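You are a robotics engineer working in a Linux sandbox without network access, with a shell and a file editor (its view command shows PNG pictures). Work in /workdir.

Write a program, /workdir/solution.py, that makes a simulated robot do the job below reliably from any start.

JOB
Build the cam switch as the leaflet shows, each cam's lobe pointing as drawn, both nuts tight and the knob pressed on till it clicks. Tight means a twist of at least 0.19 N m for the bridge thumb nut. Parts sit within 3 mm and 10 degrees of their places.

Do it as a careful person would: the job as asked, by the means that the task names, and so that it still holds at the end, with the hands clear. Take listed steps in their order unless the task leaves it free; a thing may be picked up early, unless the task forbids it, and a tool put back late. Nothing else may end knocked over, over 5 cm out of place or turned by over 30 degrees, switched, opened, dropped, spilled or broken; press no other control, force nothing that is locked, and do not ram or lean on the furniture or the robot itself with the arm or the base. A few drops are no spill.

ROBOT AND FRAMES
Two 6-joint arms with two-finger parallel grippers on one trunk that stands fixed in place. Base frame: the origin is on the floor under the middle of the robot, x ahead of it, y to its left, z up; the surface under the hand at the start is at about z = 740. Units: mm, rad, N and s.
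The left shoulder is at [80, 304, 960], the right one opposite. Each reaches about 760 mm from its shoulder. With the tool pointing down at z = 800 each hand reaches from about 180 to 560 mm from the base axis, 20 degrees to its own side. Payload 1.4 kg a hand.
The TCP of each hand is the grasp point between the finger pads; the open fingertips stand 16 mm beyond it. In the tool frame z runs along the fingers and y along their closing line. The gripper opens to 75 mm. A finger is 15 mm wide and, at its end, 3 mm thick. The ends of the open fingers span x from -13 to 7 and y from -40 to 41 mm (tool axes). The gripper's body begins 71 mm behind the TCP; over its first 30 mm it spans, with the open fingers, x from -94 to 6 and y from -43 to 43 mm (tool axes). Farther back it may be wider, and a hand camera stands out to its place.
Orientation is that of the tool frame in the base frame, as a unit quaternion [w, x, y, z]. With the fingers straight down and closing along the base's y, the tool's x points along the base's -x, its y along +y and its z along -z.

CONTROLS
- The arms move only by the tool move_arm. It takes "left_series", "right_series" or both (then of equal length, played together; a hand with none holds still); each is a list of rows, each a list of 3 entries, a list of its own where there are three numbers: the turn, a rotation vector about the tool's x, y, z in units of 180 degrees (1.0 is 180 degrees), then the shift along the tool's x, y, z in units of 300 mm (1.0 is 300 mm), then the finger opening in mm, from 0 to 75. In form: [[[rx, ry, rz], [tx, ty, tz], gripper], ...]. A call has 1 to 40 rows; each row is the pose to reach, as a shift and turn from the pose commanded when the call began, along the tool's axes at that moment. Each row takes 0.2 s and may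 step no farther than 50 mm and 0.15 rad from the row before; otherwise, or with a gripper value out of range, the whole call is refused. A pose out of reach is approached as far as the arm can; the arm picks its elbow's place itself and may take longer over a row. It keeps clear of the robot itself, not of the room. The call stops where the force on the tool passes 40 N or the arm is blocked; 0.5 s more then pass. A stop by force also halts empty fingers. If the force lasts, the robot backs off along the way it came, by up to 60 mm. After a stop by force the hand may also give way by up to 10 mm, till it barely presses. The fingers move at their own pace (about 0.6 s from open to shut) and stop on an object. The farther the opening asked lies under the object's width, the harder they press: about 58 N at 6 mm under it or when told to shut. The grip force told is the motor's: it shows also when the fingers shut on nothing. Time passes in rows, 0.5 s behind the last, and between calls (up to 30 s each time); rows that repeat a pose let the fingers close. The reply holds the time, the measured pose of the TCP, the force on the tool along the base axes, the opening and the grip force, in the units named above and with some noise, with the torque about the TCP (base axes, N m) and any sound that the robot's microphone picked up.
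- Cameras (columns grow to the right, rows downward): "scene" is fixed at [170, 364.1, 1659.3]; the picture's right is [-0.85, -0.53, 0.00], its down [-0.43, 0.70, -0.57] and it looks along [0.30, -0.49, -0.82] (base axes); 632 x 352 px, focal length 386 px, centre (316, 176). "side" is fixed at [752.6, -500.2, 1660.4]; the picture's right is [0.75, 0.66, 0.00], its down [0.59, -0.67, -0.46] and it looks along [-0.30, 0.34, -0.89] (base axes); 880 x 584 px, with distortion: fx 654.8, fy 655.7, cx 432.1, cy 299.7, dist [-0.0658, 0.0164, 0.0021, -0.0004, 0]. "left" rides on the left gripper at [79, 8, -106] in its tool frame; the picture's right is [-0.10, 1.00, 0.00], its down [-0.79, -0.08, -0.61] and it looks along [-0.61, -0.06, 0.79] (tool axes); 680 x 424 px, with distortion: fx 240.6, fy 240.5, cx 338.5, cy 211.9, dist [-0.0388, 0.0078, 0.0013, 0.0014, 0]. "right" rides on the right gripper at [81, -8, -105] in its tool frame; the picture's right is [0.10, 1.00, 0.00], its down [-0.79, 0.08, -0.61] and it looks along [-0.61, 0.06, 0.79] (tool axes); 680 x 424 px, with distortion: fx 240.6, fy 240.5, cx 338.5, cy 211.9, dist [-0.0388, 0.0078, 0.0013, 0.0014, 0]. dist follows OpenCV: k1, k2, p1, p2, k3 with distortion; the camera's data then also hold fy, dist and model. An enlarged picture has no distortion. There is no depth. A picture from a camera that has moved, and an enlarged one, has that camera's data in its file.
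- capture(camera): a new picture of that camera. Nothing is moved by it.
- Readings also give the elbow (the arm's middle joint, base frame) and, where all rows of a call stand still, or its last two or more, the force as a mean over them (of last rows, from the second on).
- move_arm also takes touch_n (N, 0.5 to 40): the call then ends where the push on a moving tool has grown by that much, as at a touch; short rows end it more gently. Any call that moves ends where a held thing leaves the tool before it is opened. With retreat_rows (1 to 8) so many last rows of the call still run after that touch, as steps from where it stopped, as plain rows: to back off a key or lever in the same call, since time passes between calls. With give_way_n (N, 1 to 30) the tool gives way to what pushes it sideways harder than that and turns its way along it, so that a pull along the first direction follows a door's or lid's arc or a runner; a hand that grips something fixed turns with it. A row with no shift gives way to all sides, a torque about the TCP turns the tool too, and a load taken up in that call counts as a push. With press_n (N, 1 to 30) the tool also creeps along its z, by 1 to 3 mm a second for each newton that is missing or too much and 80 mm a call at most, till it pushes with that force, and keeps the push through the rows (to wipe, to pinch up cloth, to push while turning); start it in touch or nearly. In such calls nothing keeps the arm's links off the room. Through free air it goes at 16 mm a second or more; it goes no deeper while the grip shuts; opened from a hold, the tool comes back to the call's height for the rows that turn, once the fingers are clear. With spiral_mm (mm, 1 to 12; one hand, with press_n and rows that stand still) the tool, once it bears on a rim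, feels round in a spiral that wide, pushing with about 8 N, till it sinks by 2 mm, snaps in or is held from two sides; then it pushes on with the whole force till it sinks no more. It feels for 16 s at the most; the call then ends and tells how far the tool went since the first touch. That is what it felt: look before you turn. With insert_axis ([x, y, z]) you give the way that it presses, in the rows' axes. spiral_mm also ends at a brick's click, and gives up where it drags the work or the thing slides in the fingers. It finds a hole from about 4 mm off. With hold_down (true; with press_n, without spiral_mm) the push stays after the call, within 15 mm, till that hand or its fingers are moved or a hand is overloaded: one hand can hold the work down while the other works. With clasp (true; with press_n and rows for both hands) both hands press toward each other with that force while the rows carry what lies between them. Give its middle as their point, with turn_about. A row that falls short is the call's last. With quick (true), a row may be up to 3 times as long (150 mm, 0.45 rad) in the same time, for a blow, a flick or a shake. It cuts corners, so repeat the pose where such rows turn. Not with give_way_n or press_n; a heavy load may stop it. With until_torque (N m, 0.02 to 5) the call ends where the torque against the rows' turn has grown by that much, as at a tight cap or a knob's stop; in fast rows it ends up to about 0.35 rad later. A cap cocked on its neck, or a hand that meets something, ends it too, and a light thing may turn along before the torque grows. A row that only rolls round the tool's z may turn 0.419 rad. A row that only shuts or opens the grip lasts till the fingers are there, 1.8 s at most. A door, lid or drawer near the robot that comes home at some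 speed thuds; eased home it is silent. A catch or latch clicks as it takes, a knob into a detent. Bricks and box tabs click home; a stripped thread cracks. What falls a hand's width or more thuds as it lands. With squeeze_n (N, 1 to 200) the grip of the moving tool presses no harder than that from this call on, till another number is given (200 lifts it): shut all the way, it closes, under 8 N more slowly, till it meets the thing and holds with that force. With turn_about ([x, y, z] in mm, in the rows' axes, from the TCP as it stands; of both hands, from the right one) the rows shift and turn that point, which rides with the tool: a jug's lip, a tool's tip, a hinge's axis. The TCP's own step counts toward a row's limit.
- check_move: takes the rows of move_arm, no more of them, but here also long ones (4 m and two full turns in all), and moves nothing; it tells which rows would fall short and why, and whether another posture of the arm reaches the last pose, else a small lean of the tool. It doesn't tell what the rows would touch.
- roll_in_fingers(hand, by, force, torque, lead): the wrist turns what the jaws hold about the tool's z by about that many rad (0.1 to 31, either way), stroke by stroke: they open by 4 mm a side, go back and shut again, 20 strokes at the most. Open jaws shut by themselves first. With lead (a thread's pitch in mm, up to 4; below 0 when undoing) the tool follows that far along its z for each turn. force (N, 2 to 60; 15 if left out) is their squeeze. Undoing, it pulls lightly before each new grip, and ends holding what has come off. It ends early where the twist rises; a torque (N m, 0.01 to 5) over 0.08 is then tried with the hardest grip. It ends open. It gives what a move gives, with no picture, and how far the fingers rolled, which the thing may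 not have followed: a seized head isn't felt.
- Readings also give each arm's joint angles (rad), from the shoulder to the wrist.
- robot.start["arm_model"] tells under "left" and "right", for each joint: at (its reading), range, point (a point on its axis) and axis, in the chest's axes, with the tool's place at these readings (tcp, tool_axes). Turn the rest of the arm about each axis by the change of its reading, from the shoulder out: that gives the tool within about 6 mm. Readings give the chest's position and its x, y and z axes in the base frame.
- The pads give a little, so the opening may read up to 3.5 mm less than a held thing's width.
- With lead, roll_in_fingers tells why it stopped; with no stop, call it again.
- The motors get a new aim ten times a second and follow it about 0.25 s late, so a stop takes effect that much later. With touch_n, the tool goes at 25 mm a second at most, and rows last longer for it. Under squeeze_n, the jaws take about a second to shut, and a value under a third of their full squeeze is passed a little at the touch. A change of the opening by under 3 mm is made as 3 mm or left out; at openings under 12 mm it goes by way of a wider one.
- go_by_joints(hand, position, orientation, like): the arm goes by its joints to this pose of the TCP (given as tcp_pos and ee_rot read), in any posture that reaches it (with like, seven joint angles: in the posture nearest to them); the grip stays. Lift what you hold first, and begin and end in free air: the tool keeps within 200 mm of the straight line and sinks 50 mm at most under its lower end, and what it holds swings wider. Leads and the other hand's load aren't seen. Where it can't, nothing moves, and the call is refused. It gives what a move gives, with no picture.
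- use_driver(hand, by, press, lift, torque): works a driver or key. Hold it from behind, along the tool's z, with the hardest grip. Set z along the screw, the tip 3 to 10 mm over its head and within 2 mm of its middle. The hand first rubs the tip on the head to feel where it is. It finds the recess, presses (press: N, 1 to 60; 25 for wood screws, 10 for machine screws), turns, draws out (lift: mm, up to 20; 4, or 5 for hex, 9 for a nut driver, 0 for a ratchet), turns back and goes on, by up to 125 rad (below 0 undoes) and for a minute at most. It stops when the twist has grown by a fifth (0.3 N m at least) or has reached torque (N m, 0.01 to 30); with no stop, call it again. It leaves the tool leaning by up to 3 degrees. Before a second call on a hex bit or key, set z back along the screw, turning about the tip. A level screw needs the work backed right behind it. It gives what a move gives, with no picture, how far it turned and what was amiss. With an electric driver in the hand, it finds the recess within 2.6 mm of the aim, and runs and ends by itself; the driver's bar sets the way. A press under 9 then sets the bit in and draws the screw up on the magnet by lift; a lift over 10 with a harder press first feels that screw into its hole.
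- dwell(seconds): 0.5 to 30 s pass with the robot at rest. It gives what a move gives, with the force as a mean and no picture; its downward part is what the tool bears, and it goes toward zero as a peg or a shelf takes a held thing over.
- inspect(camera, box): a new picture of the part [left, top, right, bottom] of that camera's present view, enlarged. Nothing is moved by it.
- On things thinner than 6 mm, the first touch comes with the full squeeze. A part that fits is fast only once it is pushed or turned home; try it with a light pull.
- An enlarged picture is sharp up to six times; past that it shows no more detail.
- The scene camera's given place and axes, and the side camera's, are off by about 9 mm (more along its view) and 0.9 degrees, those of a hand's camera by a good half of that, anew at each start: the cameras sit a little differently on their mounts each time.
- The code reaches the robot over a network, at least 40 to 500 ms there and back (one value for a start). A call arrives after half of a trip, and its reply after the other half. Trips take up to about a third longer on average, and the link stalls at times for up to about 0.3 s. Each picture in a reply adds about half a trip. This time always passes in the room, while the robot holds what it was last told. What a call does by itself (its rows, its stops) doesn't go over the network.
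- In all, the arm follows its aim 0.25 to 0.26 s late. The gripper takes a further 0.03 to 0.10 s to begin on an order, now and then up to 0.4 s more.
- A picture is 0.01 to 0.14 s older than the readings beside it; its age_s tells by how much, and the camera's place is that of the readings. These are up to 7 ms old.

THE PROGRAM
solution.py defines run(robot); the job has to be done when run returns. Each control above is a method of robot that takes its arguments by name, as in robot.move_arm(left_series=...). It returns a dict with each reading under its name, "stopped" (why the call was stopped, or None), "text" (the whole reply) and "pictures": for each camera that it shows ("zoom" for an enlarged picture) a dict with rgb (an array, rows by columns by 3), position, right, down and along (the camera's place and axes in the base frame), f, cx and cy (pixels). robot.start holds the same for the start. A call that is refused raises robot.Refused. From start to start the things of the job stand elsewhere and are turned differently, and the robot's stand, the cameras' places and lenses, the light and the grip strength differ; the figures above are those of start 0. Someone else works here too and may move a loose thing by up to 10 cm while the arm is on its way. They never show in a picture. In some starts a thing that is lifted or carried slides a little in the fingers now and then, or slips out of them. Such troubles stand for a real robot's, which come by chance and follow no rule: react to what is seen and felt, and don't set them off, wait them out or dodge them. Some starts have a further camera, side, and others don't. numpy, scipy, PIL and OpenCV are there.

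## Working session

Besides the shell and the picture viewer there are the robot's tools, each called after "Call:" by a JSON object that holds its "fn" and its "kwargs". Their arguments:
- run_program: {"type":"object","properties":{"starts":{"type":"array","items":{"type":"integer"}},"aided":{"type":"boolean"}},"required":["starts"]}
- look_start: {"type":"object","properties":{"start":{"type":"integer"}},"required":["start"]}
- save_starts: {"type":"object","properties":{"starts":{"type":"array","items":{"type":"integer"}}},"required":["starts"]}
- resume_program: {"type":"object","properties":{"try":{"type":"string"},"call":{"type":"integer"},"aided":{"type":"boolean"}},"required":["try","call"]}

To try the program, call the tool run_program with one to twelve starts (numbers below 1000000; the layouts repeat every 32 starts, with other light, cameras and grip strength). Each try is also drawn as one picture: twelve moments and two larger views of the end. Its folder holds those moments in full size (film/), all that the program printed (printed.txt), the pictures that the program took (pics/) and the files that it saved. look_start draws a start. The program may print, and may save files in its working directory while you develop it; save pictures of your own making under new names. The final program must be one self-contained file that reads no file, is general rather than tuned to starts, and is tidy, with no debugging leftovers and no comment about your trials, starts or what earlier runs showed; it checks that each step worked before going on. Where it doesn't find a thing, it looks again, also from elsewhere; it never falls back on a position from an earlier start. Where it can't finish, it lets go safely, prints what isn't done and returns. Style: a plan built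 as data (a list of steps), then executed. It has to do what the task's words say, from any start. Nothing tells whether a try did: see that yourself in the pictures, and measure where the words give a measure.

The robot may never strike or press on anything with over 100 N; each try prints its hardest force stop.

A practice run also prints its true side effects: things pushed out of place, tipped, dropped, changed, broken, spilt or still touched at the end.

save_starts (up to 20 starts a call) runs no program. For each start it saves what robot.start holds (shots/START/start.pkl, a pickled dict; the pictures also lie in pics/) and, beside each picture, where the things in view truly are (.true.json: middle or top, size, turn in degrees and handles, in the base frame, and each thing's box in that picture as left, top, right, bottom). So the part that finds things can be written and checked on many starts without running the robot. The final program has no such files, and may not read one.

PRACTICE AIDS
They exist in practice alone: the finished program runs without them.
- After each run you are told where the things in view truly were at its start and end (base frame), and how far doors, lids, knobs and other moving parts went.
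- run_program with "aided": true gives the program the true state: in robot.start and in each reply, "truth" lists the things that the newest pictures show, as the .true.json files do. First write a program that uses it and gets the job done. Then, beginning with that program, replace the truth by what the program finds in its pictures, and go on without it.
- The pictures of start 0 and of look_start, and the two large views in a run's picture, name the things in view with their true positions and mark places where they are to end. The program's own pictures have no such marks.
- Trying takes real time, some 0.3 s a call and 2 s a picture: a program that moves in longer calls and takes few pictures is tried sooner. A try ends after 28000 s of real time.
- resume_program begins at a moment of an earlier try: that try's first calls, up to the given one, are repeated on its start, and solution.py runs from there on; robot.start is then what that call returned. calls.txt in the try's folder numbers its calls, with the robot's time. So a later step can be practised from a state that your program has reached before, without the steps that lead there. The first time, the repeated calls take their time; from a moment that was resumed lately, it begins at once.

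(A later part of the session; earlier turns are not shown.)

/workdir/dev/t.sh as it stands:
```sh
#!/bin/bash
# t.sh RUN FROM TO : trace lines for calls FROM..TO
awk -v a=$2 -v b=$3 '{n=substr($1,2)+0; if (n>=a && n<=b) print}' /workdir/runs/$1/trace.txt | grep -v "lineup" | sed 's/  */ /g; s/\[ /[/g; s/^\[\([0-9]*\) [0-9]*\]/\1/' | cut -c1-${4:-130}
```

Call:
{"fn": "run_program", "kwargs": {"starts": [42,43,44,45,46,47,48,49,50,51,52,53]}}

```text
start 42: the program ran to its end; ended at 1724 s after 971 calls; force stops 0; side effects: none; picture: runs/031_start42/film.png
truly, at the start (base frame, mm): cam switch base middle [517.0, 85.0, 789.0], turned -56.0 degrees; fibre barrier middle [550.0, 383.0, 757.0], turned -90.0 degrees; lever switch middle [548.0, 433.0, 745.0], turned -12.0 degrees; red cam middle [426.0, -94.0, 753.0], turned -48.0 degrees; fibre barrier middle [550.0, 331.0, 757.0], turned -90.0 degrees; lever switch middle [447.0, 450.0, 745.0], turned -80.0 degrees; yellow cam middle [450.0, -279.0, 748.0], turned 24.0 degrees; fibre barrier middle [550.0, 279.0, 757.0], turned -90.0 degrees; lever switch middle [480.0, 280.0, 753.0], turned -90.0 degrees; blue cam middle [474.0, -208.0, 756.0], turned 3.0 degrees; fibre barrier middle [550.0, 227.0, 757.0], turned -90.0 degrees; lever switch middle [480.0, 228.0, 753.0], turned -90.0 degrees; white cam middle [624.0, -91.0, 756.0], turned -63.0 degrees; switch bridge middle [659.0, -200.0, 750.0], turned 35.0 degrees; bridge thumb nut middle [442.0, 362.0, 755.0], turned -171.0 degrees; bridge thumb nut middle [606.0, 231.0, 755.0], turned -122.0 degrees
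truly, at the end (base frame, mm): cam switch base middle [517.0, 86.0, 789.0], turned -56.0 degrees; fibre barrier middle [508.0, 100.0, 804.0], turned -55.0 degrees; lever switch middle [507.0, 101.0, 812.0], turned -55.0 degrees; red cam middle [528.0, 77.0, 764.0], turned 36.0 degrees; fibre barrier middle [508.0, 101.0, 789.0], turned -55.0 degrees; lever switch middle [507.0, 102.0, 766.0], turned -56.0 degrees; yellow cam middle [522.0, 74.0, 779.0], turned -146.0 degrees; fibre barrier middle [508.0, 101.0, 774.0], turned -55.0 degrees; lever switch middle [507.0, 102.0, 781.0], turned -55.0 degrees; blue cam middle [527.0, 73.0, 794.0], turned -56.0 degrees; fibre barrier middle [508.0, 100.0, 758.0], turned 125.0 degrees; lever switch middle [507.0, 102.0, 797.0], turned -56.0 degrees; white cam middle [522.0, 74.0, 810.0], turned -146.0 degrees; switch bridge middle [517.0, 86.0, 823.0], turned -56.0 degrees; bridge thumb nut middle [486.0, 133.0, 834.0], turned 105.0 degrees; bridge thumb nut middle [549.0, 40.0, 834.0], turned -136.0 degrees
Trying again: the left arm was stopped on its way.
real 4965 cpu 115 MB 272

start 43: the program ran to its end; ended at 4500 s after 3135 calls; force stops 0; side effects: none; picture: runs/031_start43/film.png
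truly, at the start (base frame, mm): cam switch base middle [507.0, -37.0, 789.0], turned -82.0 degrees; fibre barrier middle [550.0, 283.0, 757.0], turned -90.0 degrees; lever switch middle [606.0, 321.0, 749.0], turned -77.0 degrees; red cam middle [423.0, -210.0, 752.0], turned -123.0 degrees; fibre barrier middle [550.0, 231.0, 757.0], turned -90.0 degrees; lever switch middle [436.0, 349.0, 745.0], turned 171.0 degrees; yellow cam middle [584.0, -377.0, 748.0], turned 24.0 degrees; fibre barrier middle [550.0, 179.0, 757.0], turned -90.0 degrees; lever switch middle [480.0, 180.0, 753.0], turned -90.0 degrees; blue cam middle [508.0, -295.0, 756.0], turned 0.0 degrees; fibre barrier middle [550.0, 127.0, 757.0], turned -90.0 degrees; lever switch middle [480.0, 128.0, 753.0], turned -90.0 degrees; white cam middle [574.0, -197.0, 756.0], turned -71.0 degrees; switch bridge middle [639.0, -239.0, 751.0], turned 78.0 degrees; bridge thumb nut middle [551.0, 348.0, 747.0], turned -139.0 degrees; bridge thumb nut middle [644.0, 111.0, 749.0], turned 29.0 degrees
truly, at the end (base frame, mm): cam switch base middle [505.0, -38.0, 789.0], turned -84.0 degrees; fibre barrier middle [503.0, -21.0, 758.0], turned -83.0 degrees; lever switch middle [503.0, -20.0, 812.0], turned -84.0 degrees; red cam middle [510.0, -51.0, 764.0], turned 6.0 degrees; fibre barrier middle [503.0, -21.0, 774.0], turned -84.0 degrees; lever switch middle [503.0, -20.0, 766.0], turned -85.0 degrees; yellow cam middle [502.0, -51.0, 779.0], turned -175.0 degrees; fibre barrier middle [503.0, -21.0, 789.0], turned -84.0 degrees; lever switch middle [503.0, -20.0, 781.0], turned -85.0 degrees; blue cam middle [507.0, -54.0, 794.0], turned -84.0 degrees; fibre barrier middle [503.0, -21.0, 804.0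], turned -84.0 degrees; lever switch middle [503.0, -20.0, 797.0], turned -84.0 degrees; white cam middle [502.0, -51.0, 810.0], turned -172.0 degrees; switch bridge middle [504.0, -38.0, 823.0], turned -84.0 degrees; bridge thumb nut middle [499.0, 18.0, 834.0], turned 157.0 degrees; bridge thumb nut middle [510.0, -94.0, 834.0], turned 145.0 degrees
Trying again: no bridge is found within reach.
Trying again: no bridge is found within reach.
Trying again: no bridge is found within reach.
Trying again: no bridge is found within reach.
Trying again: no bridge is found within reach.
Trying again: no bridge is found within reach.
Trying again: no bridge is found within reach.
Trying again: no bridge is found within reach.
Trying again: no bridge is found within reach.
Trying again: no bridge is found within reach.
Trying again: no bridge is found within reach.
Trying again: no bridge is found within reach.
Trying again: no bridge is found within reach.
Trying again: the bridge cannot be made out in the hand.
Trying again: the bridge does not go over its posts.
Trying again: the knob does not go over its posts.
Trying again: the knob does not go over its posts.
Trying again: the knob does not go over its posts.
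Trying again: the knob does not go over its posts.
Trying again: the knob does not go over its posts.
Trying again: the knob does not go over its posts.
Trying again: the knob does not go over its posts.
Trying again: the knob does not go over its posts.
Trying again: the knob does not go over its posts.
Trying again: the knob does not go over its posts.
Trying again: the knob does not go over its posts.
Trying again: the knob does not go over its posts.
Trying again: the knob does not go over its posts.
Trying again: the knob does not go over its posts.
Trying again: the knob does not go over its posts.
Trying again: the knob does not go over its posts.
Trying again: the knob does not go over its posts.
Trying again: the knob does not go over its posts.
Trying again: the knob does not go over its posts.
Trying again: the knob does not go over its posts.
Stopped: the knob could not be fitted. Not done: knob
real 12000 cpu 423 MB 297

start 44: the program ran to its end; ended at 1306 s after 824 calls; force stops 0; side effects: none; picture: runs/031_start44/film.png
truly, at the start (base frame, mm): cam switch base middle [484.0, 75.0, 789.0], turned -103.0 degrees; fibre barrier middle [550.0, 383.0, 757.0], turned -90.0 degrees; lever switch middle [567.0, 446.0, 745.0], turned -58.0 degrees; red cam middle [477.0, -73.0, 756.0], turned 0.0 degrees; fibre barrier middle [550.0, 331.0, 757.0], turned -90.0 degrees; lever switch middle [652.0, 457.0, 745.0], turned 158.0 degrees; yellow cam middle [477.0, -133.0, 756.0], turned 0.0 degrees; fibre barrier middle [550.0, 279.0, 757.0], turned -90.0 degrees; lever switch middle [630.0, 201.0, 753.0], turned -3.0 degrees; blue cam middle [537.0, -154.0, 756.0], turned -138.0 degrees; fibre barrier middle [550.0, 227.0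, 757.0], turned -90.0 degrees; lever switch middle [478.0, 249.0, 753.0], turned 30.0 degrees; white cam middle [635.0, -125.0, 756.0], turned -12.0 degrees; switch bridge middle [630.0, -220.0, 752.0], turned -6.0 degrees; bridge thumb nut middle [441.0, 458.0, 747.0], turned -110.0 degrees; bridge thumb nut middle [642.0, 247.0, 751.0], turned 40.0 degrees
truly, at the end (base frame, mm): cam switch base middle [484.0, 75.0, 789.0], turned -103.0 degrees; fibre barrier middle [426.0, 102.0, 742.0], turned -112.0 degrees; lever switch middle [567.0, 446.0, 745.0], turned -58.0 degrees; red cam middle [477.0, -73.0, 756.0], turned 0.0 degrees; fibre barrier middle [483.0, 83.0, 780.0], turned 2.0 degrees; lever switch middle [652.0, 457.0, 745.0], turned 158.0 degrees; yellow cam middle [477.0, -133.0, 756.0], turned 0.0 degrees; fibre barrier middle [482.0, 83.0, 774.0], turned -7.0 degrees; lever switch middle [630.0, 201.0, 753.0], turned -3.0 degrees; blue cam middle [537.0, -154.0, 756.0], turned -138.0 degrees; fibre barrier middle [477.0, 86.0, 758.0], turned 91.0 degrees; lever switch middle [478.0, 249.0, 753.0], turned 30.0 degrees; white cam middle [635.0, -125.0, 756.0], turned -12.0 degrees; switch bridge middle [630.0, -220.0, 752.0], turned -6.0 degrees; bridge thumb nut middle [441.0, 458.0, 747.0], turned -110.0 degrees; bridge thumb nut middle [642.0, 247.0, 751.0], turned 40.0 degrees
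Trying again: no barrier is found within reach.
Trying again: no barrier is found within reach.
Trying again: no barrier is found within reach.
Trying again: the barrier is no longer where it was seen.
Trying again: no barrier is found within reach.
Trying again: no barrier is found within reach.
Trying again: no barrier is found within reach.
Trying again: no barrier is found within reach.
Trying again: no barrier is found within reach.
Trying again: no barrier is found within reach.
Trying again: no barrier is found within reach.
Trying again: no barrier is found within reach.
Trying again: no barrier is found within reach.
Trying again: no barrier is found within reach.
Trying again: no barrier is found within reach.
Trying again: no barrier is found within reach.
Stopped: the barrier could not be fitted. Not done: barrier, switch, red cam, barrier, switch, yellow cam, barrier, switch, blue cam, barrier, switch, white cam, bridge, thumb nut, thumb nut, knob
real 2416 cpu 194 MB 227

start 45: the program ran to its end; ended at 1260 s after 767 calls; force stops 0; side effects: none; picture: runs/031_start45/film.png
truly, at the start (base frame, mm): cam switch base middle [502.0, 87.0, 789.0], turned -107.0 degrees; fibre barrier middle [550.0, 383.0, 757.0], turned -90.0 degrees; lever switch middle [492.0, 319.0, 753.0], turned -104.0 degrees; red cam middle [435.0, -104.0, 756.0], turned 153.0 degrees; fibre barrier middle [550.0, 331.0, 757.0], turned -90.0 degrees; lever switch middle [668.0, 422.0, 745.0], turned 89.0 degrees; yellow cam middle [460.0, -277.0, 748.0], turned 111.0 degrees; fibre barrier middle [550.0, 279.0, 757.0], turned -90.0 degrees; lever switch middle [428.0, 316.0, 751.0], turned 59.0 degrees; blue cam middle [518.0, -132.0, 756.0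], turned 154.0 degrees; fibre barrier middle [550.0, 227.0, 757.0], turned -90.0 degrees; lever switch middle [480.0, 228.0, 753.0], turned -90.0 degrees; white cam middle [541.0, -73.0, 756.0], turned 0.0 degrees; switch bridge middle [638.0, -197.0, 751.0], turned -79.0 degrees; bridge thumb nut middle [613.0, 444.0, 747.0], turned -85.0 degrees; bridge thumb nut middle [631.0, 202.0, 755.0], turned -72.0 degrees
truly, at the end (base frame, mm): cam switch base middle [502.0, 87.0, 789.0], turned -107.0 degrees; fibre barrier middle [502.0, 97.0, 781.0], turned -175.0 degrees; lever switch middle [492.0, 319.0, 753.0], turned -104.0 degrees; red cam middle [435.0, -104.0, 756.0], turned 153.0 degrees; fibre barrier middle [504.0, 90.0, 780.0], turned 162.0 degrees; lever switch middle [668.0, 422.0, 745.0], turned 89.0 degrees; yellow cam middle [460.0, -277.0, 748.0], turned 111.0 degrees; fibre barrier middle [475.0, 105.0, 758.0], turned -70.0 degrees; lever switch middle [428.0, 316.0, 751.0], turned 59.0 degrees; blue cam middle [518.0, -132.0, 756.0], turned 154.0 degrees; fibre barrier middle [493.0, 91.0, 761.0], turned -70.0 degrees; lever switch middle [480.0, 228.0, 753.0], turned -90.0 degrees; white cam middle [541.0, -73.0, 756.0], turned 0.0 degrees; switch bridge middle [638.0, -197.0, 751.0], turned -79.0 degrees; bridge thumb nut middle [613.0, 444.0, 747.0], turned -85.0 degrees; bridge thumb nut middle [631.0, 202.0, 755.0], turned -72.0 degrees
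Trying again: no barrier is found within reach.
Trying again: no barrier is found within reach.
Trying again: no barrier is found within reach.
Trying again: no barrier is found within reach.
Trying again: no barrier is found within reach.
Trying again: no barrier is found within reach.
Trying again: no barrier is found within reach.
Trying again: no barrier is found within reach.
Trying again: no barrier is found within reach.
Trying again: no barrier is found within reach.
Trying again: no barrier is found within reach.
Trying again: no barrier is found within reach.
Trying again: no barrier is found within reach.
Trying again: no barrier is found within reach.
Trying again: no barrier is found within reach.
Trying again: no barrier is found within reach.
Stopped: the barrier could not be fitted. Not done: barrier, switch, red cam, barrier, switch, yellow cam, barrier, switch, blue cam, barrier, switch, white cam, bridge, thumb nut, thumb nut, knob
real 2154 cpu 57 MB 191

start 46: the program ran to its end; ended at 1449 s after 1103 calls; force stops 0; side effects: none; picture: runs/031_start46/film.png
truly, at the start (base frame, mm): cam switch base middle [496.0, 162.0, 789.0], turned -81.0 degrees; fibre barrier middle [550.0, 483.0, 757.0], turned -90.0 degrees; lever switch middle [499.0, 546.0, 745.0], turned -169.0 degrees; red cam middle [476.0, 27.0, 756.0], turned 0.0 degrees; fibre barrier middle [550.0, 431.0, 757.0], turned -90.0 degrees; lever switch middle [563.0, 557.0, 745.0], turned -58.0 degrees; yellow cam middle [440.0, -184.0, 748.0], turned 176.0 degrees; fibre barrier middle [550.0, 379.0, 757.0], turned -90.0 degrees; lever switch middle [480.0, 381.0, 753.0], turned -90.0 degrees; blue cam middle [668.0, -73.0, 748.0], turned 33.0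 degrees; fibre barrier middle [550.0, 327.0, 757.0], turned -90.0 degrees; lever switch middle [480.0, 329.0, 753.0], turned -90.0 degrees; white cam middle [540.0, 27.0, 756.0], turned 0.0 degrees; switch bridge middle [448.0, -34.0, 752.0], turned -11.0 degrees; bridge thumb nut middle [644.0, 439.0, 749.0], turned 85.0 degrees; bridge thumb nut middle [609.0, 365.0, 755.0], turned -90.0 degrees
truly, at the end (base frame, mm): cam switch base middle [496.0, 162.0, 789.0], turned -81.0 degrees; fibre barrier middle [493.0, 179.0, 774.0], turned 99.0 degrees; lever switch middle [493.0, 180.0, 797.0], turned -81.0 degrees; red cam middle [501.0, 150.0, 764.0], turned 10.0 degrees; fibre barrier middle [493.0, 178.0, 758.0], turned -80.0 degrees; lever switch middle [493.0, 180.0, 812.0], turned -81.0 degrees; yellow cam middle [494.0, 148.0, 779.0], turned -171.0 degrees; fibre barrier middle [493.0, 179.0, 789.0], turned -81.0 degrees; lever switch middle [493.0, 180.0, 766.0], turned -80.0 degrees; blue cam middle [498.0, 146.0, 794.0], turned -80.0 degrees; fibre barrier middle [493.0, 178.0, 804.0], turned 101.0 degrees; lever switch middle [493.0, 180.0, 781.0], turned -81.0 degrees; white cam middle [494.0, 149.0, 810.0], turned -171.0 degrees; switch bridge middle [347.0, 3.0, 744.0], turned 0.0 degrees; bridge thumb nut middle [644.0, 439.0, 749.0], turned 85.0 degrees; bridge thumb nut middle [609.0, 365.0, 755.0], turned -90.0 degrees
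Trying again: the barrier does not go over its posts.
Trying again: the switch is no longer where it was seen.
Trying again: the base is not where it was.
Trying again: the bridge does not go over its posts.
Trying again: the bridge does not go over its posts.
Trying again: the bridge does not go over its posts.
Trying again: the bridge does not go over its posts.
Trying again: the base is not where it was.
Trying again: the base is not where it was.
Trying again: the base is not where it was.
Trying again: the base is not where it was.
Trying again: the base is not where it was.
Trying again: the base is not where it was.
Trying again: the base is not where it was.
Trying again: the base is not where it was.
Trying again: the base is not where it was.
Trying again: the base is not where it was.
Trying again: the base is not where it was.
Trying again: the base is not where it was.
Trying again: the base is not where it was.
Trying again: the base is not where it was.
Trying again: the base is not where it was.
Stopped: the bridge could not be fitted. Not done: bridge, thumb nut, thumb nut, knob
real 3777 cpu 299 MB 191

start 47: the program ran to its end; ended at 1924 s after 1070 calls; force stops 0; side effects: none; picture: runs/031_start47/film.png
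truly, at the start (base frame, mm): cam switch base middle [510.0, -22.0, 789.0], turned -80.0 degrees; fibre barrier middle [550.0, 283.0, 757.0], turned -90.0 degrees; lever switch middle [468.0, 306.0, 753.0], turned 139.0 degrees; red cam middle [477.0, -173.0, 756.0], turned 0.0 degrees; fibre barrier middle [550.0, 231.0, 757.0], turned -90.0 degrees; lever switch middle [458.0, 243.0, 753.0], turned -50.0 degrees; yellow cam middle [549.0, -267.0, 756.0], turned -164.0 degrees; fibre barrier middle [550.0, 179.0, 757.0], turned -90.0 degrees; lever switch middle [454.0, 187.0, 753.0], turned -136.0 degrees; blue cam middle [477.0, -317.0, 756.0], turned 70.0 degrees; fibre barrier middle [550.0, 127.0, 757.0], turned -90.0 degrees; lever switch middle [480.0, 128.0, 753.0], turned -90.0 degrees; white cam middle [541.0, -173.0, 756.0], turned 0.0 degrees; switch bridge middle [603.0, -235.0, 752.0], turned -90.0 degrees; bridge thumb nut middle [632.0, 293.0, 755.0], turned 119.0 degrees; bridge thumb nut middle [600.0, 156.0, 755.0], turned 83.0 degrees
truly, at the end (base frame, mm): cam switch base middle [509.0, -22.0, 789.0], turned -81.0 degrees; fibre barrier middle [506.0, -5.0, 804.0], turned -81.0 degrees; lever switch middle [506.0, -4.0, 797.0], turned -80.0 degrees; red cam middle [515.0, -35.0, 764.0], turned 6.0 degrees; fibre barrier middle [507.0, -5.0, 789.0], turned -80.0 degrees; lever switch middle [506.0, -4.0, 781.0], turned -81.0 degrees; yellow cam middle [507.0, -35.0, 779.0], turned -171.0 degrees; fibre barrier middle [507.0, -5.0, 774.0], turned -80.0 degrees; lever switch middle [506.0, -4.0, 766.0], turned -80.0 degrees; blue cam middle [511.0, -38.0, 794.0], turned -81.0 degrees; fibre barrier middle [507.0, -6.0, 758.0], turned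 -81.0 degrees; lever switch middle [506.0, -4.0, 812.0], turned -82.0 degrees; white cam middle [508.0, -35.0, 810.0], turned -171.0 degrees; switch bridge middle [509.0, -22.0, 823.0], turned -81.0 degrees; bridge thumb nut middle [518.0, -77.0, 834.0], turned 55.0 degrees; bridge thumb nut middle [500.0, 33.0, 834.0], turned 22.0 degrees
Trying again: the bridge does not go over its posts.
Trying again: the bridge does not go over its posts.
real 4984 cpu 139 MB 274

start 48: the program ran to its end; ended at 1913 s after 945 calls; force stops 0; side effects: none; picture: runs/031_start48/film.png
truly, at the start (base frame, mm): cam switch base middle [494.0, 76.0, 789.0], turned -83.0 degrees; fibre barrier middle [550.0, 383.0, 757.0], turned -90.0 degrees; lever switch middle [630.0, 438.0, 745.0], turned 129.0 degrees; red cam middle [477.0, -73.0, 756.0], turned 0.0 degrees; fibre barrier middle [550.0, 331.0, 757.0], turned -90.0 degrees; lever switch middle [443.0, 446.0, 745.0], turned -125.0 degrees; yellow cam middle [565.0, -240.0, 752.0], turned 165.0 degrees; fibre barrier middle [550.0, 279.0, 757.0], turned -90.0 degrees; lever switch middle [431.0, 330.0, 752.0], turned 79.0 degrees; blue cam middle [453.0, -160.0, 756.0], turned -120.0 degrees; fibre barrier middle [550.0, 227.0, 757.0], turned -90.0 degrees; lever switch middle [480.0, 228.0, 753.0], turned -90.0 degrees; white cam middle [612.0, -95.0, 756.0], turned -35.0 degrees; switch bridge middle [626.0, -173.0, 752.0], turned -1.0 degrees; bridge thumb nut middle [548.0, 453.0, 747.0], turned 171.0 degrees; bridge thumb nut middle [481.0, 283.0, 755.0], turned 73.0 degrees
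truly, at the end (base frame, mm): cam switch base middle [495.0, 76.0, 789.0], turned -84.0 degrees; fibre barrier middle [492.0, 93.0, 774.0], turned -84.0 degrees; lever switch middle [492.0, 95.0, 812.0], turned -84.0 degrees; red cam middle [500.0, 63.0, 764.0], turned 6.0 degrees; fibre barrier middle [493.0, 92.0, 804.0], turned 97.0 degrees; lever switch middle [492.0, 94.0, 781.0], turned -83.0 degrees; yellow cam middle [493.0, 62.0, 779.0], turned -173.0 degrees; fibre barrier middle [493.0, 93.0, 789.0], turned -83.0 degrees; lever switch middle [493.0, 94.0, 766.0], turned -85.0 degrees; blue cam middle [497.0, 60.0, 794.0], turned -83.0 degrees; fibre barrier middle [492.0, 93.0, 758.0], turned 96.0 degrees; lever switch middle [493.0, 94.0, 797.0], turned -84.0 degrees; white cam middle [492.0, 63.0, 810.0], turned -174.0 degrees; switch bridge middle [494.0, 76.0, 823.0], turned -84.0 degrees; bridge thumb nut middle [501.0, 20.0, 834.0], turned -105.0 degrees; bridge thumb nut middle [488.0, 132.0, 834.0], turned -12.0 degrees
real 4848 cpu 126 MB 271

start 49: the program ran to its end; ended at 1775 s after 1179 calls; force stops 0; side effects: none; picture: runs/031_start49/film.png
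truly, at the start (base frame, mm): cam switch base middle [525.0, 39.0, 789.0], turned -113.0 degrees; fibre barrier middle [550.0, 333.0, 757.0], turned -90.0 degrees; lever switch middle [654.0, 280.0, 745.0], turned 7.0 degrees; red cam middle [429.0, -168.0, 754.0], turned 156.0 degrees; fibre barrier middle [550.0, 281.0, 757.0], turned -90.0 degrees; lever switch middle [584.0, 386.0, 745.0], turned -93.0 degrees; yellow cam middle [435.0, -225.0, 756.0], turned -162.0 degrees; fibre barrier middle [550.0, 229.0, 757.0], turned -90.0 degrees; lever switch middle [429.0, 259.0, 750.0], turned -14.0 degrees; blue cam middle [492.0, -276.0, 756.0], turned -94.0 degrees; fibre barrier middle [550.0, 177.0, 757.0], turned -90.0 degrees; lever switch middle [480.0, 178.0, 753.0], turned -90.0 degrees; white cam middle [635.0, -97.0, 756.0], turned 96.0 degrees; switch bridge middle [640.0, -204.0, 751.0], turned 104.0 degrees; bridge thumb nut middle [437.0, 352.0, 755.0], turned -115.0 degrees; bridge thumb nut middle [628.0, 193.0, 755.0], turned -61.0 degrees
truly, at the end (base frame, mm): cam switch base middle [525.0, 39.0, 789.0], turned -111.0 degrees; fibre barrier middle [530.0, 55.0, 774.0], turned -112.0 degrees; lever switch middle [531.0, 56.0, 812.0], turned -110.0 degrees; red cam middle [523.0, 26.0, 764.0], turned -21.0 degrees; fibre barrier middle [531.0, 55.0, 758.0], turned 70.0 degrees; lever switch middle [531.0, 56.0, 797.0], turned -113.0 degrees; yellow cam middle [517.0, 28.0, 779.0], turned 159.0 degrees; fibre barrier middle [530.0, 55.0, 789.0], turned -111.0 degrees; lever switch middle [532.0, 56.0, 766.0], turned -111.0 degrees; blue cam middle [519.0, 24.0, 794.0], turned -112.0 degrees; fibre barrier middle [531.0, 54.0, 804.0],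 turned -111.0 degrees; lever switch middle [532.0, 56.0, 781.0], turned -111.0 degrees; white cam middle [516.0, 28.0, 810.0], turned 159.0 degrees; switch bridge middle [640.0, -204.0, 751.0], turned 104.0 degrees; bridge thumb nut middle [439.0, 350.0, 755.0], turned -115.0 degrees; bridge thumb nut middle [632.0, 192.0, 755.0], turned -60.0 degrees
Trying again: the fingers missed the switch.
Trying again: no bridge is found within reach.
Trying again: no bridge is found within reach.
Trying again: no bridge is found within reach.
Trying again: no bridge is found within reach.
Trying again: no bridge is found within reach.
Trying again: no bridge is found within reach.
Trying again: no bridge is found within reach.
Trying again: no bridge is found within reach.
Trying again: no bridge is found within reach.
Trying again: no bridge is found within reach.
Trying again: no bridge is found within reach.
Trying again: no bridge is found within reach.
Trying again: no bridge is found within reach.
Trying again: no bridge is found within reach.
Trying again: no bridge is found within reach.
Trying again: no bridge is found within reach.
Trying again: no bridge is found within reach.
Trying again: no bridge is found within reach.
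Trying again: no bridge is found within reach.
Trying again: no bridge is found within reach.
Stopped: the bridge could not be fitted. Not done: bridge, thumb nut, thumb nut, knob
real 3260 cpu 188 MB 190

start 50: the program ran to its end; ended at 1243 s after 767 calls; force stops 0; side effects: none; picture: runs/031_start50/film.png
truly, at the start (base frame, mm): cam switch base middle [544.0, -62.0, 789.0], turned -80.0 degrees; fibre barrier middle [550.0, 233.0, 757.0], turned -90.0 degrees; lever switch middle [563.0, 304.0, 745.0], turned 5.0 degrees; red cam middle [477.0, -223.0, 756.0], turned 0.0 degrees; fibre barrier middle [550.0, 181.0, 757.0], turned -90.0 degrees; lever switch middle [614.0, 244.0, 753.0], turned 90.0 degrees; yellow cam middle [673.0, -367.0, 748.0], turned -137.0 degrees; fibre barrier middle [550.0, 129.0, 757.0], turned -90.0 degrees; lever switch middle [430.0, 219.0, 750.0], turned -178.0 degrees; blue cam middle [521.0, -435.0, 748.0], turned 70.0 degrees; fibre barrier middle [550.0, 77.0, 757.0], turned -90.0 degrees; lever switch middle [495.0, 122.0, 753.0], turned -125.0 degrees; white cam middle [550.0, -270.0, 756.0], turned -42.0 degrees; switch bridge middle [603.0, -285.0, 752.0], turned -90.0 degrees; bridge thumb nut middle [499.0, 309.0, 747.0], turned -3.0 degrees; bridge thumb nut middle [626.0, 83.0, 755.0], turned -33.0 degrees
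truly, at the end (base frame, mm): cam switch base middle [544.0, -62.0, 789.0], turned -80.0 degrees; fibre barrier middle [541.0, -45.0, 758.0], turned -80.0 degrees; lever switch middle [540.0, -44.0, 797.0], turned -79.0 degrees; red cam middle [550.0, -74.0, 764.0], turned 10.0 degrees; fibre barrier middle [541.0, -45.0, 774.0], turned -79.0 degrees; lever switch middle [541.0, -44.0, 812.0], turned -80.0 degrees; yellow cam middle [543.0, -75.0, 779.0], turned -170.0 degrees; fibre barrier middle [541.0, -45.0, 804.0], turned -79.0 degrees; lever switch middle [540.0, -43.0, 766.0], turned -80.0 degrees; blue cam middle [547.0, -78.0, 794.0], turned -80.0 degrees; fibre barrier middle [541.0, -45.0, 789.0], turned -79.0 degrees; lever switch middle [540.0, -43.0, 781.0], turned -79.0 degrees; white cam middle [543.0, -75.0, 810.0], turned -169.0 degrees; switch bridge middle [345.0, -182.0, 744.0], turned 116.0 degrees; bridge thumb nut middle [499.0, 309.0, 747.0], turned -3.0 degrees; bridge thumb nut middle [626.0, 83.0, 755.0], turned -33.0 degrees
Trying again: the base is not where it was.
Trying again: the bridge is no longer where it was seen.
Trying again: the bridge cannot be made out in the hand.
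Trying again: the bridge cannot be made out in the hand.
Trying again: the bridge cannot be made out in the hand.
Trying again: the bridge cannot be made out in the hand.
Trying again: the bridge cannot be made out in the hand.
Trying again: the bridge cannot be made out in the hand.
Trying again: the bridge cannot be made out in the hand.
Stopped: the bridge could not be fitted. Not done: bridge, thumb nut, thumb nut, knob
real 2483 cpu 109 MB 176

start 51: the program ran to its end; ended at 1642 s after 879 calls; force stops 0; side effects: none; picture: runs/031_start51/film.png
truly, at the start (base frame, mm): cam switch base middle [515.0, 71.0, 789.0], turned -96.0 degrees; fibre barrier middle [550.0, 383.0, 757.0], turned -90.0 degrees; lever switch middle [597.0, 455.0, 745.0], turned -29.0 degrees; red cam middle [477.0, -73.0, 756.0], turned 0.0 degrees; fibre barrier middle [550.0, 331.0, 757.0], turned -90.0 degrees; lever switch middle [521.0, 453.0, 745.0], turned 20.0 degrees; yellow cam middle [477.0, -161.0, 756.0], turned 79.0 degrees; fibre barrier middle [550.0, 279.0, 757.0], turned -90.0 degrees; lever switch middle [480.0, 281.0, 753.0], turned -90.0 degrees; blue cam middle [464.0, -242.0, 752.0], turned -140.0 degrees; fibre barrier middle [550.0, 227.0, 757.0], turned -90.0 degrees; lever switch middle [480.0, 229.0, 753.0], turned -90.0 degrees; white cam middle [552.0, -111.0, 756.0], turned -133.0 degrees; switch bridge middle [638.0, -178.0, 752.0], turned 179.0 degrees; bridge thumb nut middle [661.0, 364.0, 747.0], turned -89.0 degrees; bridge thumb nut middle [599.0, 239.0, 755.0], turned -49.0 degrees
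truly, at the end (base frame, mm): cam switch base middle [514.0, 71.0, 789.0], turned -97.0 degrees; fibre barrier middle [516.0, 88.0, 804.0], turned 83.0 degrees; lever switch middle [516.0, 89.0, 812.0], turned -96.0 degrees; red cam middle [517.0, 57.0, 764.0], turned -6.0 degrees; fibre barrier middle [516.0, 88.0, 774.0], turned -96.0 degrees; lever switch middle [517.0, 89.0, 797.0], turned -97.0 degrees; yellow cam middle [510.0, 58.0, 779.0], turned 174.0 degrees; fibre barrier middle [516.0, 88.0, 758.0], turned -96.0 degrees; lever switch middle [517.0, 89.0, 766.0], turned -97.0 degrees; blue cam middle [512.0, 55.0, 794.0], turned -96.0 degrees; fibre barrier middle [516.0, 88.0, 789.0], turned -97.0 degrees; lever switch middle [517.0, 89.0, 781.0], turned -97.0 degrees; white cam middle [509.0, 59.0, 810.0], turned 171.0 degrees; switch bridge middle [514.0, 71.0, 823.0], turned -96.0 degrees; bridge thumb nut middle [508.0, 15.0, 834.0], turned 175.0 degrees; bridge thumb nut middle [521.0, 127.0, 834.0], turned 178.0 degrees
Trying again: the left arm was stopped on its way.
real 4449 cpu 118 MB 269

start 52: the program ran to its end; ended at 2033 s after 1045 calls; force stops 0; side effects: none; picture: runs/031_start52/film.png
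truly, at the start (base frame, mm): cam switch base middle [486.0, -36.0, 789.0], turned -88.0 degrees; fibre barrier middle [550.0, 283.0, 757.0], turned -90.0 degrees; lever switch middle [466.0, 343.0, 745.0], turned 142.0 degrees; red cam middle [477.0, -173.0, 756.0], turned 0.0 degrees; fibre barrier middle [550.0, 231.0, 757.0], turned -90.0 degrees; lever switch middle [606.0, 299.0, 753.0], turned -44.0 degrees; yellow cam middle [531.0, -287.0, 756.0], turned 59.0 degrees; fibre barrier middle [550.0, 179.0, 757.0], turned -90.0 degrees; lever switch middle [426.0, 265.0, 749.0], turned 9.0 degrees; blue cam middle [463.0, -341.0, 752.0], turned 44.0 degrees; fibre barrier middle [550.0, 127.0, 757.0], turned -90.0 degrees; lever switch middle [480.0, 128.0, 753.0], turned -90.0 degrees; white cam middle [546.0, -220.0, 756.0], turned -148.0 degrees; switch bridge middle [660.0, -340.0, 744.0], turned 70.0 degrees; bridge thumb nut middle [673.0, 265.0, 747.0], turned -22.0 degrees; bridge thumb nut middle [643.0, 179.0, 751.0], turned 115.0 degrees
truly, at the end (base frame, mm): cam switch base middle [486.0, -36.0, 789.0], turned -89.0 degrees; fibre barrier middle [486.0, -20.0, 804.0], turned -89.0 degrees; lever switch middle [486.0, -18.0, 781.0], turned -88.0 degrees; red cam middle [490.0, -50.0, 764.0], turned 0.0 degrees; fibre barrier middle [486.0, -20.0, 758.0], turned -89.0 degrees; lever switch middle [486.0, -18.0, 812.0], turned -89.0 degrees; yellow cam middle [483.0, -50.0, 779.0], turned -180.0 degrees; fibre barrier middle [486.0, -20.0, 774.0], turned -89.0 degrees; lever switch middle [487.0, -18.0, 766.0], turned -89.0 degrees; blue cam middle [487.0, -53.0, 794.0], turned -90.0 degrees; fibre barrier middle [486.0, -20.0, 789.0],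 turned -88.0 degrees; lever switch middle [486.0, -18.0, 797.0], turned -89.0 degrees; white cam middle [483.0, -50.0, 810.0], turned -179.0 degrees; switch bridge middle [487.0, -36.0, 823.0], turned -89.0 degrees; bridge thumb nut middle [486.0, 20.0, 834.0], turned -124.0 degrees; bridge thumb nut middle [487.0, -92.0, 834.0], turned -155.0 degrees
Trying again: the fingers missed the bridge.
Trying again: the right arm was stopped on its way.
Trying again: the thumb nut is no longer where it was seen.
Trying again: the thumb nut is no longer where it was seen.
Trying again: the thumb nut is no longer where it was seen.
Trying again: the thumb nut is no longer where it was seen.
Trying again: the thumb nut is no longer where it was seen.
Trying again: the right arm was stopped on its way.
Trying again: the knob is no longer where it was seen.
Trying again: the knob is no longer where it was seen.
Trying again: the knob is no longer where it was seen.
Trying again: the knob is no longer where it was seen.
Trying again: the knob is no longer where it was seen.
Trying again: the knob is no longer where it was seen.
Trying again: the knob is no longer where it was seen.
Trying again: the knob is no longer where it was seen.
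Trying again: the knob is no longer where it was seen.
Trying again: the knob is no longer where it was seen.
Trying again: the knob is no longer where it was seen.
Trying again: the knob is no longer where it was seen.
Trying again: the knob is no longer where it was seen.
Trying again: the knob is no longer where it was seen.
Trying again: the knob is no longer where it was seen.
Trying again: the knob is no longer where it was seen.
Trying again: the knob is no longer where it was seen.
Trying again: the knob is no longer where it was seen.
Trying again: the knob is no longer where it was seen.
Trying again: the knob is no longer where it was seen.
Stopped: the knob could not be fitted. Not done: knob
real 4687 cpu 171 MB 276

start 53: the program ran to its end; ended at 1277 s after 864 calls; force stops 1, the hardest at 40 N; side effects: none; picture: runs/031_start53/film.png
truly, at the start (base frame, mm): cam switch base middle [528.0, -21.0, 789.0], turned -111.0 degrees; fibre barrier middle [550.0, 283.0, 757.0], turned -90.0 degrees; lever switch middle [671.0, 309.0, 745.0], turned 8.0 degrees; red cam middle [437.0, -179.0, 756.0], turned 142.0 degrees; fibre barrier middle [550.0, 231.0, 757.0], turned -90.0 degrees; lever switch middle [622.0, 216.0, 753.0], turned -177.0 degrees; yellow cam middle [529.0, -311.0, 756.0], turned -81.0 degrees; fibre barrier middle [550.0, 179.0, 757.0], turned -90.0 degrees; lever switch middle [422.0, 273.0, 747.0], turned 180.0 degrees; blue cam middle [478.0, -343.0, 752.0], turned 104.0 degrees; fibre barrier middle [550.0, 127.0, 757.0], turned -90.0 degrees; lever switch middle [431.0, 225.0, 751.0], turned 36.0 degrees; white cam middle [541.0, -173.0, 756.0], turned 0.0 degrees; switch bridge middle [618.0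, -231.0, 752.0], turned 88.0 degrees; bridge thumb nut middle [490.0, 349.0, 747.0], turned 71.0 degrees; bridge thumb nut middle [490.0, 170.0, 755.0], turned 170.0 degrees
truly, at the end (base frame, mm): cam switch base middle [534.0, -22.0, 789.0], turned -105.0 degrees; fibre barrier middle [538.0, -6.0, 758.0], turned -105.0 degrees; lever switch middle [538.0, -5.0, 812.0], turned -103.0 degrees; red cam middle [534.0, -36.0, 764.0], turned -15.0 degrees; fibre barrier middle [538.0, -6.0, 774.0], turned -105.0 degrees; lever switch middle [539.0, -5.0, 766.0], turned -104.0 degrees; yellow cam middle [527.0, -34.0, 779.0], turned 166.0 degrees; fibre barrier middle [538.0, -6.0, 804.0], turned -104.0 degrees; lever switch middle [539.0, -5.0, 781.0], turned -104.0 degrees; blue cam middle [529.0, -39.0, 794.0], turned -105.0 degrees; fibre barrier middle [538.0, -6.0, 789.0], turned -104.0 degrees; lever switch middle [538.0, -4.0, 797.0], turned -104.0 degrees; white cam middle [527.0, -34.0, 810.0], turned 168.0 degrees; switch bridge middle [533.0, -23.0, 823.0], turned -105.0 degrees; bridge thumb nut middle [548.0, 31.0, 834.0], turned 7.0 degrees; bridge thumb nut middle [490.0, 170.0, 755.0], turned 171.0 degrees
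Trying again: the left arm was stopped on its way.
Trying again: the base is not where it was.
Trying again: the switch is no longer where it was seen.
Trying again: the left arm was stopped on its way.
Trying again: the thumb nut cannot be made out in the hand.
Trying again: the thumb nut cannot be made out in the hand.
Traceback (most recent call last):
  File "solution.py", line 1777, in run
    try: main(robot)
         ~~~~^^^^^^^
  File "solution.py", line 1837, in main
    try: EXPERIMENT(b) if EXPERIMENT else b.build()
                                          ~~~~~~~^^
  File "solution.py", line 1368, in build
    self.do_step()
    ~~~~~~~~~~~~^^
  File "solution.py", line 1805, in _stepped
    _do(self,*a); r.save()
    ~~~^^^^^^^^^
  File "solution.py", line 1379, in do_step
    if not any(self.attempt(self.advance) for _ in range(TRIES)):
           ~~~^^^^^^^^^^^^^^^^^^^^^^^^^^^^^^^^^^^^^^^^^^^^^^^^^^
  File "solution.py", line 1379, in <genexpr>
    if not any(self.attempt(self.advance) for _ in range(TRIES)):
               ~~~~~~~~~~~~^^^^^^^^^^^^^^
  File "solution.py", line 1814, in _attempt
    return _att(self,a)
  File "solution.py", line 1389, in attempt
    return action()
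  File "solution.py", line 1402, in advance
    return self.step.finish(self, height)
           ~~~~~~~~~~~~~~~~^^^^^^^^^^^^^^
  File "solution.py", line 1684, in screw_home
    hand.follow(self.over_seat(hand, low, grips[:middle + 1]))
                                     ^^^
UnboundLocalError: cannot access local variable 'low' where it is not associated with a value
real 2692 cpu 125 MB 267
```

```bash
cd /workdir; dev/t.sh 031_start44 0 150 140; echo; dev/t.sh 031_start45 0 90 140
```

```text
9 mount left [-0.46 -5.97 0.26] [-0.07 0.44 0.6 ] [np.float64(0.94), np.float64(0.94), np.float64(0.94)]
12 find base left [472.08 75.58 737.65] -102.1 0.8
12 errors [0.06] [484.91 80.39 -102.46]
14 base view 0.78
14 errors [0.59 0.51] [485.23 77.23 -103.29]
16 base view 0.79
16 errors [0.91 0.4 0.91] [485.02 76.56 -103.1 ]
18 base view 0.82
18 errors [0.84 0.69 0.78 0.97] [485.65 76.97 -102.93]
20 base view 0.81
20 errors [0.83 0.74 0.8 0.83 0.41] [485.88 76.83 -102.9 ]
30 mount right [-4.12 -5.5 5.54] [-0.19 -0.01 0.26] [np.float64(0.95), np.float64(0.95), np.float64(0.95)]
33 find base right [484.09 71.59 741.1 ] -102.61 0.79
33 errors [0.83 0.73 0.79 0.83 0.41 0.02] [485.63 76.25 -102.91]
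35 base view 0.81
35 errors [0.89 0.79 0.79 0.86 0.42 0.46 0.56] [485.56 76.8 -102.73]
37 base view 0.79
37 errors [0.81 0.71 0.79 0.83 0.42 0.55 0.64 0.88] [485.34 76.02 -102.98]
39 base view 0.81
39 errors [0.79 0.69 0.79 0.82 0.41 0.57 0.73 0.7 0.39] [485.31 75.78 -103.04]
41 base view 0.79
41 errors [0.81 0.71 0.79 0.82 0.41 0.62 0.62 0.94 0.56 0.73] [485.33 75.73 -102.99]
42 === step 0 barrier
45 spot barrier [553.8 227.87 753. ] 0.9 True
45 fetch barrier left [0.56 inf] [554.61 227.41 748.41] 1.0 1.0 50.0
47 again 0.88 [-2.94 -0.01 6.84] [-1.16 0.26 -0.13]
49 again 0.8 [0.13 -0.54 0.31] [0.55 -0.07 -0.03]
52 again 0.81 [0.25 0.17 -0.37] [-0.02 -0.14 -0.07]
53 sunk 5.11 [-0.78 0.02 0.41]
54 closed 33.3 57.8
56 grip 0.65 33.3 [0.36 -0.29 -0.92] [-1.75 -1.37 -0.59]
56 route 0 left 0.18 0.85 2.58
59 base 0.82 [1.53 -0.17 1.63] [0.05 -0.24 0.09]
59 grip 0.66 33.3 [0.38 0.08 0.47] [0.99 -0.21 -0.48]
59 gap 32.0 [4.56 6.42] [5.12 -0.47 -0.85] 1.71
62 base 0.81 [-0.95 -1.52 0.29] [0.03 -0.01 -0.11]
62 grip 0.67 33.3 [-0.25 -0.02 -0.41] [-2.11 0.05 1.15]
62 gap 11.15 [-2.25 3.25] [-0.69 -0. 1.36] 1.95
67 base 0.8 [0.36 0.6 0.11] [-0.03 -0.02 -0.03]
67 grip 0.7 33.3 [-0.84 0.14 -1.25] [-0.7 0.94 0.39]
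67 gap 9.33 [-0.66 2.79] [-1.23 0.17 0.67] 2.26
72 base 0.79 [-0.06 -0.29 -0. ] [0.03 0.01 0.01]
72 grip 0.68 33.3 [0.13 -0.16 0.2 ] [-1.16 -0.09 0.81]
72 gap 9.35 [-0.11 2.4 ] [-2.3 -0.06 0.69] 3.24
75 base 0.82 [-0.27 -1.23 -0.2 ] [0. -0. -0.11]
75 grip 0.7 33.3 [-0.09 0.12 -0.12] [0.81 -0.01 -0.59]
75 gap 9.87 [-1.9 2.74] [1.96 0.12 -0.61] 0.78
79 base 0.82 [0.23 0.45 0.18] [0.03 -0.03 0.05]
79 grip 0.69 33.3 [-0.18 -0.11 -0.29] [-0.85 0.31 0.58]
79 gap 9.46 [0.19 2.39] [0.87 -0.33 0.72] 0.23
82 base 0.81 [-0.01 0.51 -0.29] [-0.11 -0.01 0.04]
82 grip 0.71 33.3 [0.17 -0.02 0.28] [0.22 -0.31 -0.14]
82 entered [-0.05 -1.26 -2.55] [-0.39 -0.47 0.6 ]
83 slide [1.37 -0.8 58.25] [0.03 -0.51 -0.16]
86 base 0.81 [0.09 -0.7 0.3 ] [0.08 0. -0.07]
86 grip 0.73 33.3 [0.22 0.01 0.35] [0.31 -0.16 -0.17]
89 stall [0.01 -0.47 58.71] [0.18 -0.77 0.06]
90 slide [0.99 -0.33 58.41] [0.26 -0.68 -0.09]
93 base 0.81 [0.04 0.35 -0.02] [-0.02 0. 0.02]
93 grip 0.72 33.3 [-0.22 0.09 -0.29] [0.03 0.3 -0.08]
94 stall [0.19 -0.35 58.44] [0.25 -0.63 0.05]
95 slide [1.22 -0.06 58.04] [0.4 -0.45 -0.19]
98 base 0.81 [0.08 -0.17 0.27] [0.03 -0. 0.01]
98 grip 0.69 33.3 [-0.01 -0.02 0.01] [-0.31 0.33 0.14]
100 stall [-0.66 0.15 57.89] [0.05 -0.11 0.2 ]
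104 base 0.81 [0.71 1.27 -0.21] [0.02 0. 0.12]
104 SEAT 0 0.28 [1.07 4.29 44.59] [0.76 -0.37 -2.03]
107 base 0.78 [-3.27 0.51 -2.31] [0.05 0.45 -0.09]
107 SEAT 0 0.33 [-0.96 -1.35 35.24] [-0.05 0.68 0.61]
110 base 0.83 [0.96 -0.88 0.57] [-0.21 -0.25 0.12]
110 SEAT 0 0.27 [-0.33 0.13 19.84] [-0.87 -0.25 0.38]
113 base 0.79 [-0.64 0.23 -0.52] [0. 0.13 -0.04]
113 SEAT 0 0.23 [-4.14 -1.37 21.44] [-0.97 1.06 1.7 ]
116 spot barrier [554.45 281.31 753. ] 0.82 True
116 fetch barrier left [0.57 inf] [552.49 281.31 751.68] 0.8 0.8 50.0
118 again 0.88 [-0.24 -3.34 3.79] [-0.97 0.51 -0.41]
120 again 0.83 [0.2 1.12 -0.01] [0.45 -0.46 -0.01]
121 sunk 6.81 [-0.69 -0.81 0.08]
122 closed 33.4 58.8
124 grip 0.68 33.4 [0.06 -0.01 -0.37] [-0.21 3.18 0.19]
124 route 0 left 0.05 1.08 2.58
127 base 0.82 [3.28 0.42 2.07] [0.2 -0.3 0.11]
127 grip 0.66 33.4 [-0.54 0.29 -1.5 ] [-0.31 -1.12 0.33]
127 gap 30.8 [4.54 6.29] [3.81 -1.29 0.02] 0.43
130 base 0.81 [-0.58 -0.33 -0.18] [-0.07 -0.01 -0.04]
130 grip 0.7 33.4 [-0.66 0.12 -0.97] [-0.53 0.6 0.2 ]
130 gap 9.46 [0.6 3.19] [0.67 0.52 -0.09] 0.95
133 base 0.8 [-0.64 -0.29 -0.17] [-0.11 -0.1 -0.06]
133 grip 0.69 33.4 [0.13 -0.04 0.23] [0.13 -0.14 -0.13]
133 entered [0.54 -0.61 -2.68] [-0.74 0.63 -0.27]
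134 slide [1.92 0.42 58.65] [-0.34 -2.09 0.63]
137 base 0.81 [0.15 -1.54 0.8 ] [0.16 0.09 -0.22]
137 grip 0.68 33.4 [-0.07 0.06 -0.1 ] [-0.11 0.16 0.08]
138 stall [-0.17 -0.12 58.26] [-0.74 -2.37 1.08]
139 slide [0.47 -0.05 57.76] [-0.35 -2.07 0.53]
142 base 0.82 [0.13 0.29 -0.14] [0.03 -0.02 0.09]
142 grip 0.68 33.4 [-0.13 -0.13 -0.18] [-0.73 0.23 0.4 ]
144 stall [-0.2 -0.63 58.12] [-1.09 -1.96 -0.08]
145 slide [0.5 -0.67 57.75] [-0.26 -1.31 0.06]
148 base 0.82 [0.06 0.11 -0.15] [-0.02 -0.02 -0.02]
148 grip 0.71 33.4 [0.32 -0.06 0.54] [-0.19 -0.33 0.09]
149 stall [0.26 -0.63 58.54] [-0.65 -1.88 0.32]

9 mount left [-3.41 6.17 4.01] [0.05 -0.54 0.01] [np.float64(0.93), np.float64(0.93), np.float64(0.93)]
12 find base left [492.04 101.42 737.33] -107.71 0.79
12 errors [0.06] [503.02 93.81 -107.44]
14 base view 0.74
14 errors [0.48 0.48] [505.02 90.73 -107.39]
16 base view 0.76
16 errors [0.82 0.63 0.67] [505.1 89.92 -107.4 ]
18 base view 0.79
18 errors [1.01 0.65 0.84 1.21] [505.28 88.87 -107.57]
20 base view 0.77
20 errors [0.81 0.48 1. 0.92 0.86] [505.85 88.5 -107.45]
30 mount right [-2.63 1.6 -6.84] [-0.24 -0.47 0.23] [np.float64(0.95), np.float64(0.95), np.float64(0.26)]
33 find base right [500.86 76.7 738.59] -106.77 0.8
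33 errors [0.83 0.44 0.99 0.92 0.85 0.03] [505.21 85.93 -107.49]
35 base view 0.82
35 errors [0.9 0.44 0.98 1.01 0.85 0.82 0.93] [504.67 87.64 -106.89]
37 base view 0.79
37 errors [0.89 0.42 0.99 0.99 0.85 0.78 1.06 0.65] [504.43 87.33 -107. ]
39 base view 0.8
39 errors [0.89 0.43 0.98 1. 0.85 0.75 1.42 0.56 1.08] [504.78 87.94 -106.94]
41 base view 0.8
41 errors [0.9 0.45 0.98 1.01 0.85 0.84 1.45 0.67 1.03 0.9 ] [504.82 87.93 -106.88]
42 === step 0 barrier
45 spot barrier [555.35 278.89 753. ] 0.83 True
45 fetch barrier left [0.96 inf] [555.57 278.49 749.29] 0.23 0.23 50.0
47 again 0.87 [-2.01 -5.08 4.81] [-0.45 0.35 -0.26]
49 again 0.8 [0.02 2.15 -0.03] [0.26 -0.29 0.02]
51 again 0.82 [-0.16 0.18 -0.2 ] [0.19 -0.12 -0.06]
52 sunk 4.19 [-2.33 -2.04 -3.88]
53 closed 33.4 54.4
55 grip 0.63 33.4 [-0.48 0.47 -2.39] [1.81 -2.49 1.35]
55 route 0 left 0.46 3.09 3.05
58 base 0.82 [-0.09 -2.61 0.45] [0.09 -0.21 0.06]
58 grip 0.61 33.4 [1.66 0.04 2.36] [1.05 -1.83 -0.51]
58 gap 38.51 [-0.35 9.36] [5.28 -1.7 -0.91] 1.94
61 base 0.81 [-1.29 -1.91 0.38] [-0.04 0.08 -0.28]
61 grip 0.63 33.4 [0.19 -0.03 0.26] [0.59 -0.24 -0.44]
61 gap 13.73 [-4. 3.59] [1.99 -0.12 -0.11] 1.49
64 base 0.81 [0.47 1.24 0. ] [-0.01 -0.05 0.13]
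64 grip 0.67 33.4 [-2.06 0.12 -2.82] [-1.2 2.1 0.82]
64 gap 11.45 [-1.71 4.13] [0.84 0.6 0.74] 0.6
67 base 0.81 [0.23 0. -0.14] [0.02 -0.03 0.01]
67 grip 0.72 33.4 [-0.06 0.01 -0.08] [0.05 0.08 -0. ]
67 gap 11.48 [-0.38 3.52] [0.93 0.25 -0.13] 0.55
70 base 0.79 [-0.44 -0.21 0.14] [-0.04 0.02 -0.02]
70 grip 0.67 33.4 [0.18 -0.02 0.29] [-0.73 -0.26 0.49]
70 entered [-0.35 -1.25 -2.76] [-1.58 0. 0.36]
71 slide [0.29 -1.38 58.47] [0.03 -0.18 -0.23]
74 base 0.8 [0.03 -0.55 0.22] [0.06 -0.05 0.01]
74 grip 0.7 33.4 [-0.22 0.1 -0.32] [0.96 0.31 -0.73]
78 stall [1.31 0.88 57.95] [0.97 0.23 0.08]
79 slide [0.96 0.91 57.84] [0.95 -0.73 -0.19]
82 base 0.8 [-0.51 -1.12 -0.15] [-0.02 0.01 -0.13]
82 grip 0.71 33.4 [0.03 -0.03 -0.01] [-0.33 -0.05 0.27]
85 stall [-0.95 0.08 57.95] [0.23 -0.76 0.19]
86 slide [-0.08 0.24 57.74] [0.21 -0.61 0.04]
89 base 0.78 [0.14 0.43 0.08] [-0.02 0.02 0.06]
89 grip 0.7 33.4 [-0.13 -0.02 -0.16] [0.2 0.25 -0.14]
```

```bash
cd /workdir/dev; cat g1.py; cat f1.py; python3 g1.py 031_start44:0:79 031_start44:0:82 031_start45:0:67 031_start45:0:74
```

```text
# g1.py RUN:STEP:N ... : picture N with the held part as believed after it (green) and before it (magenta)
from n1 import *
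ims=[];C={}
for a in sys.argv[1:]:
    run,k,n=a.split(':'); n=int(n); kind=PLAN[int(k)].kind
    if run not in C: C={run:views(run)}
    V=C[run]; v=V[n]; i=v.info; nx=V[min(m for m in V if m>n)].info
    scr=[(gripper_shape(round(i['width']*2)/2),i['tool'])]
    items=[(kind.shape,i['tool']@inv(g),scr) for g in (nx['grip'],i['grip']) if g is not None]
    ims.append(draw(v,items,18)[::-1,::-1])
sheet(ims,2 if len(ims)<5 else 3,1 if len(ims)<5 else .7,labels=sys.argv[1:])
# sheet of pictures by call number: f1.py RUN n1 n2 ...
from lg import *
st,L=load(sys.argv[1]); ns=list(map(int,sys.argv[2:]))
P=[(e[3]['n'],e) for e in L if e[1] in('inspect','capture')]
ims=[];lab=[]
for n in ns:
    k,e=min(P,key=lambda p:abs(p[0]-n)); ims.append(np.ascontiguousarray(pic(e)['rgb'][::-1,::-1,::-1])); lab.append(k)
sheet(ims,3 if len(ims)>4 else 2,0.75 if len(ims)>4 else 1,labels=lab)
```

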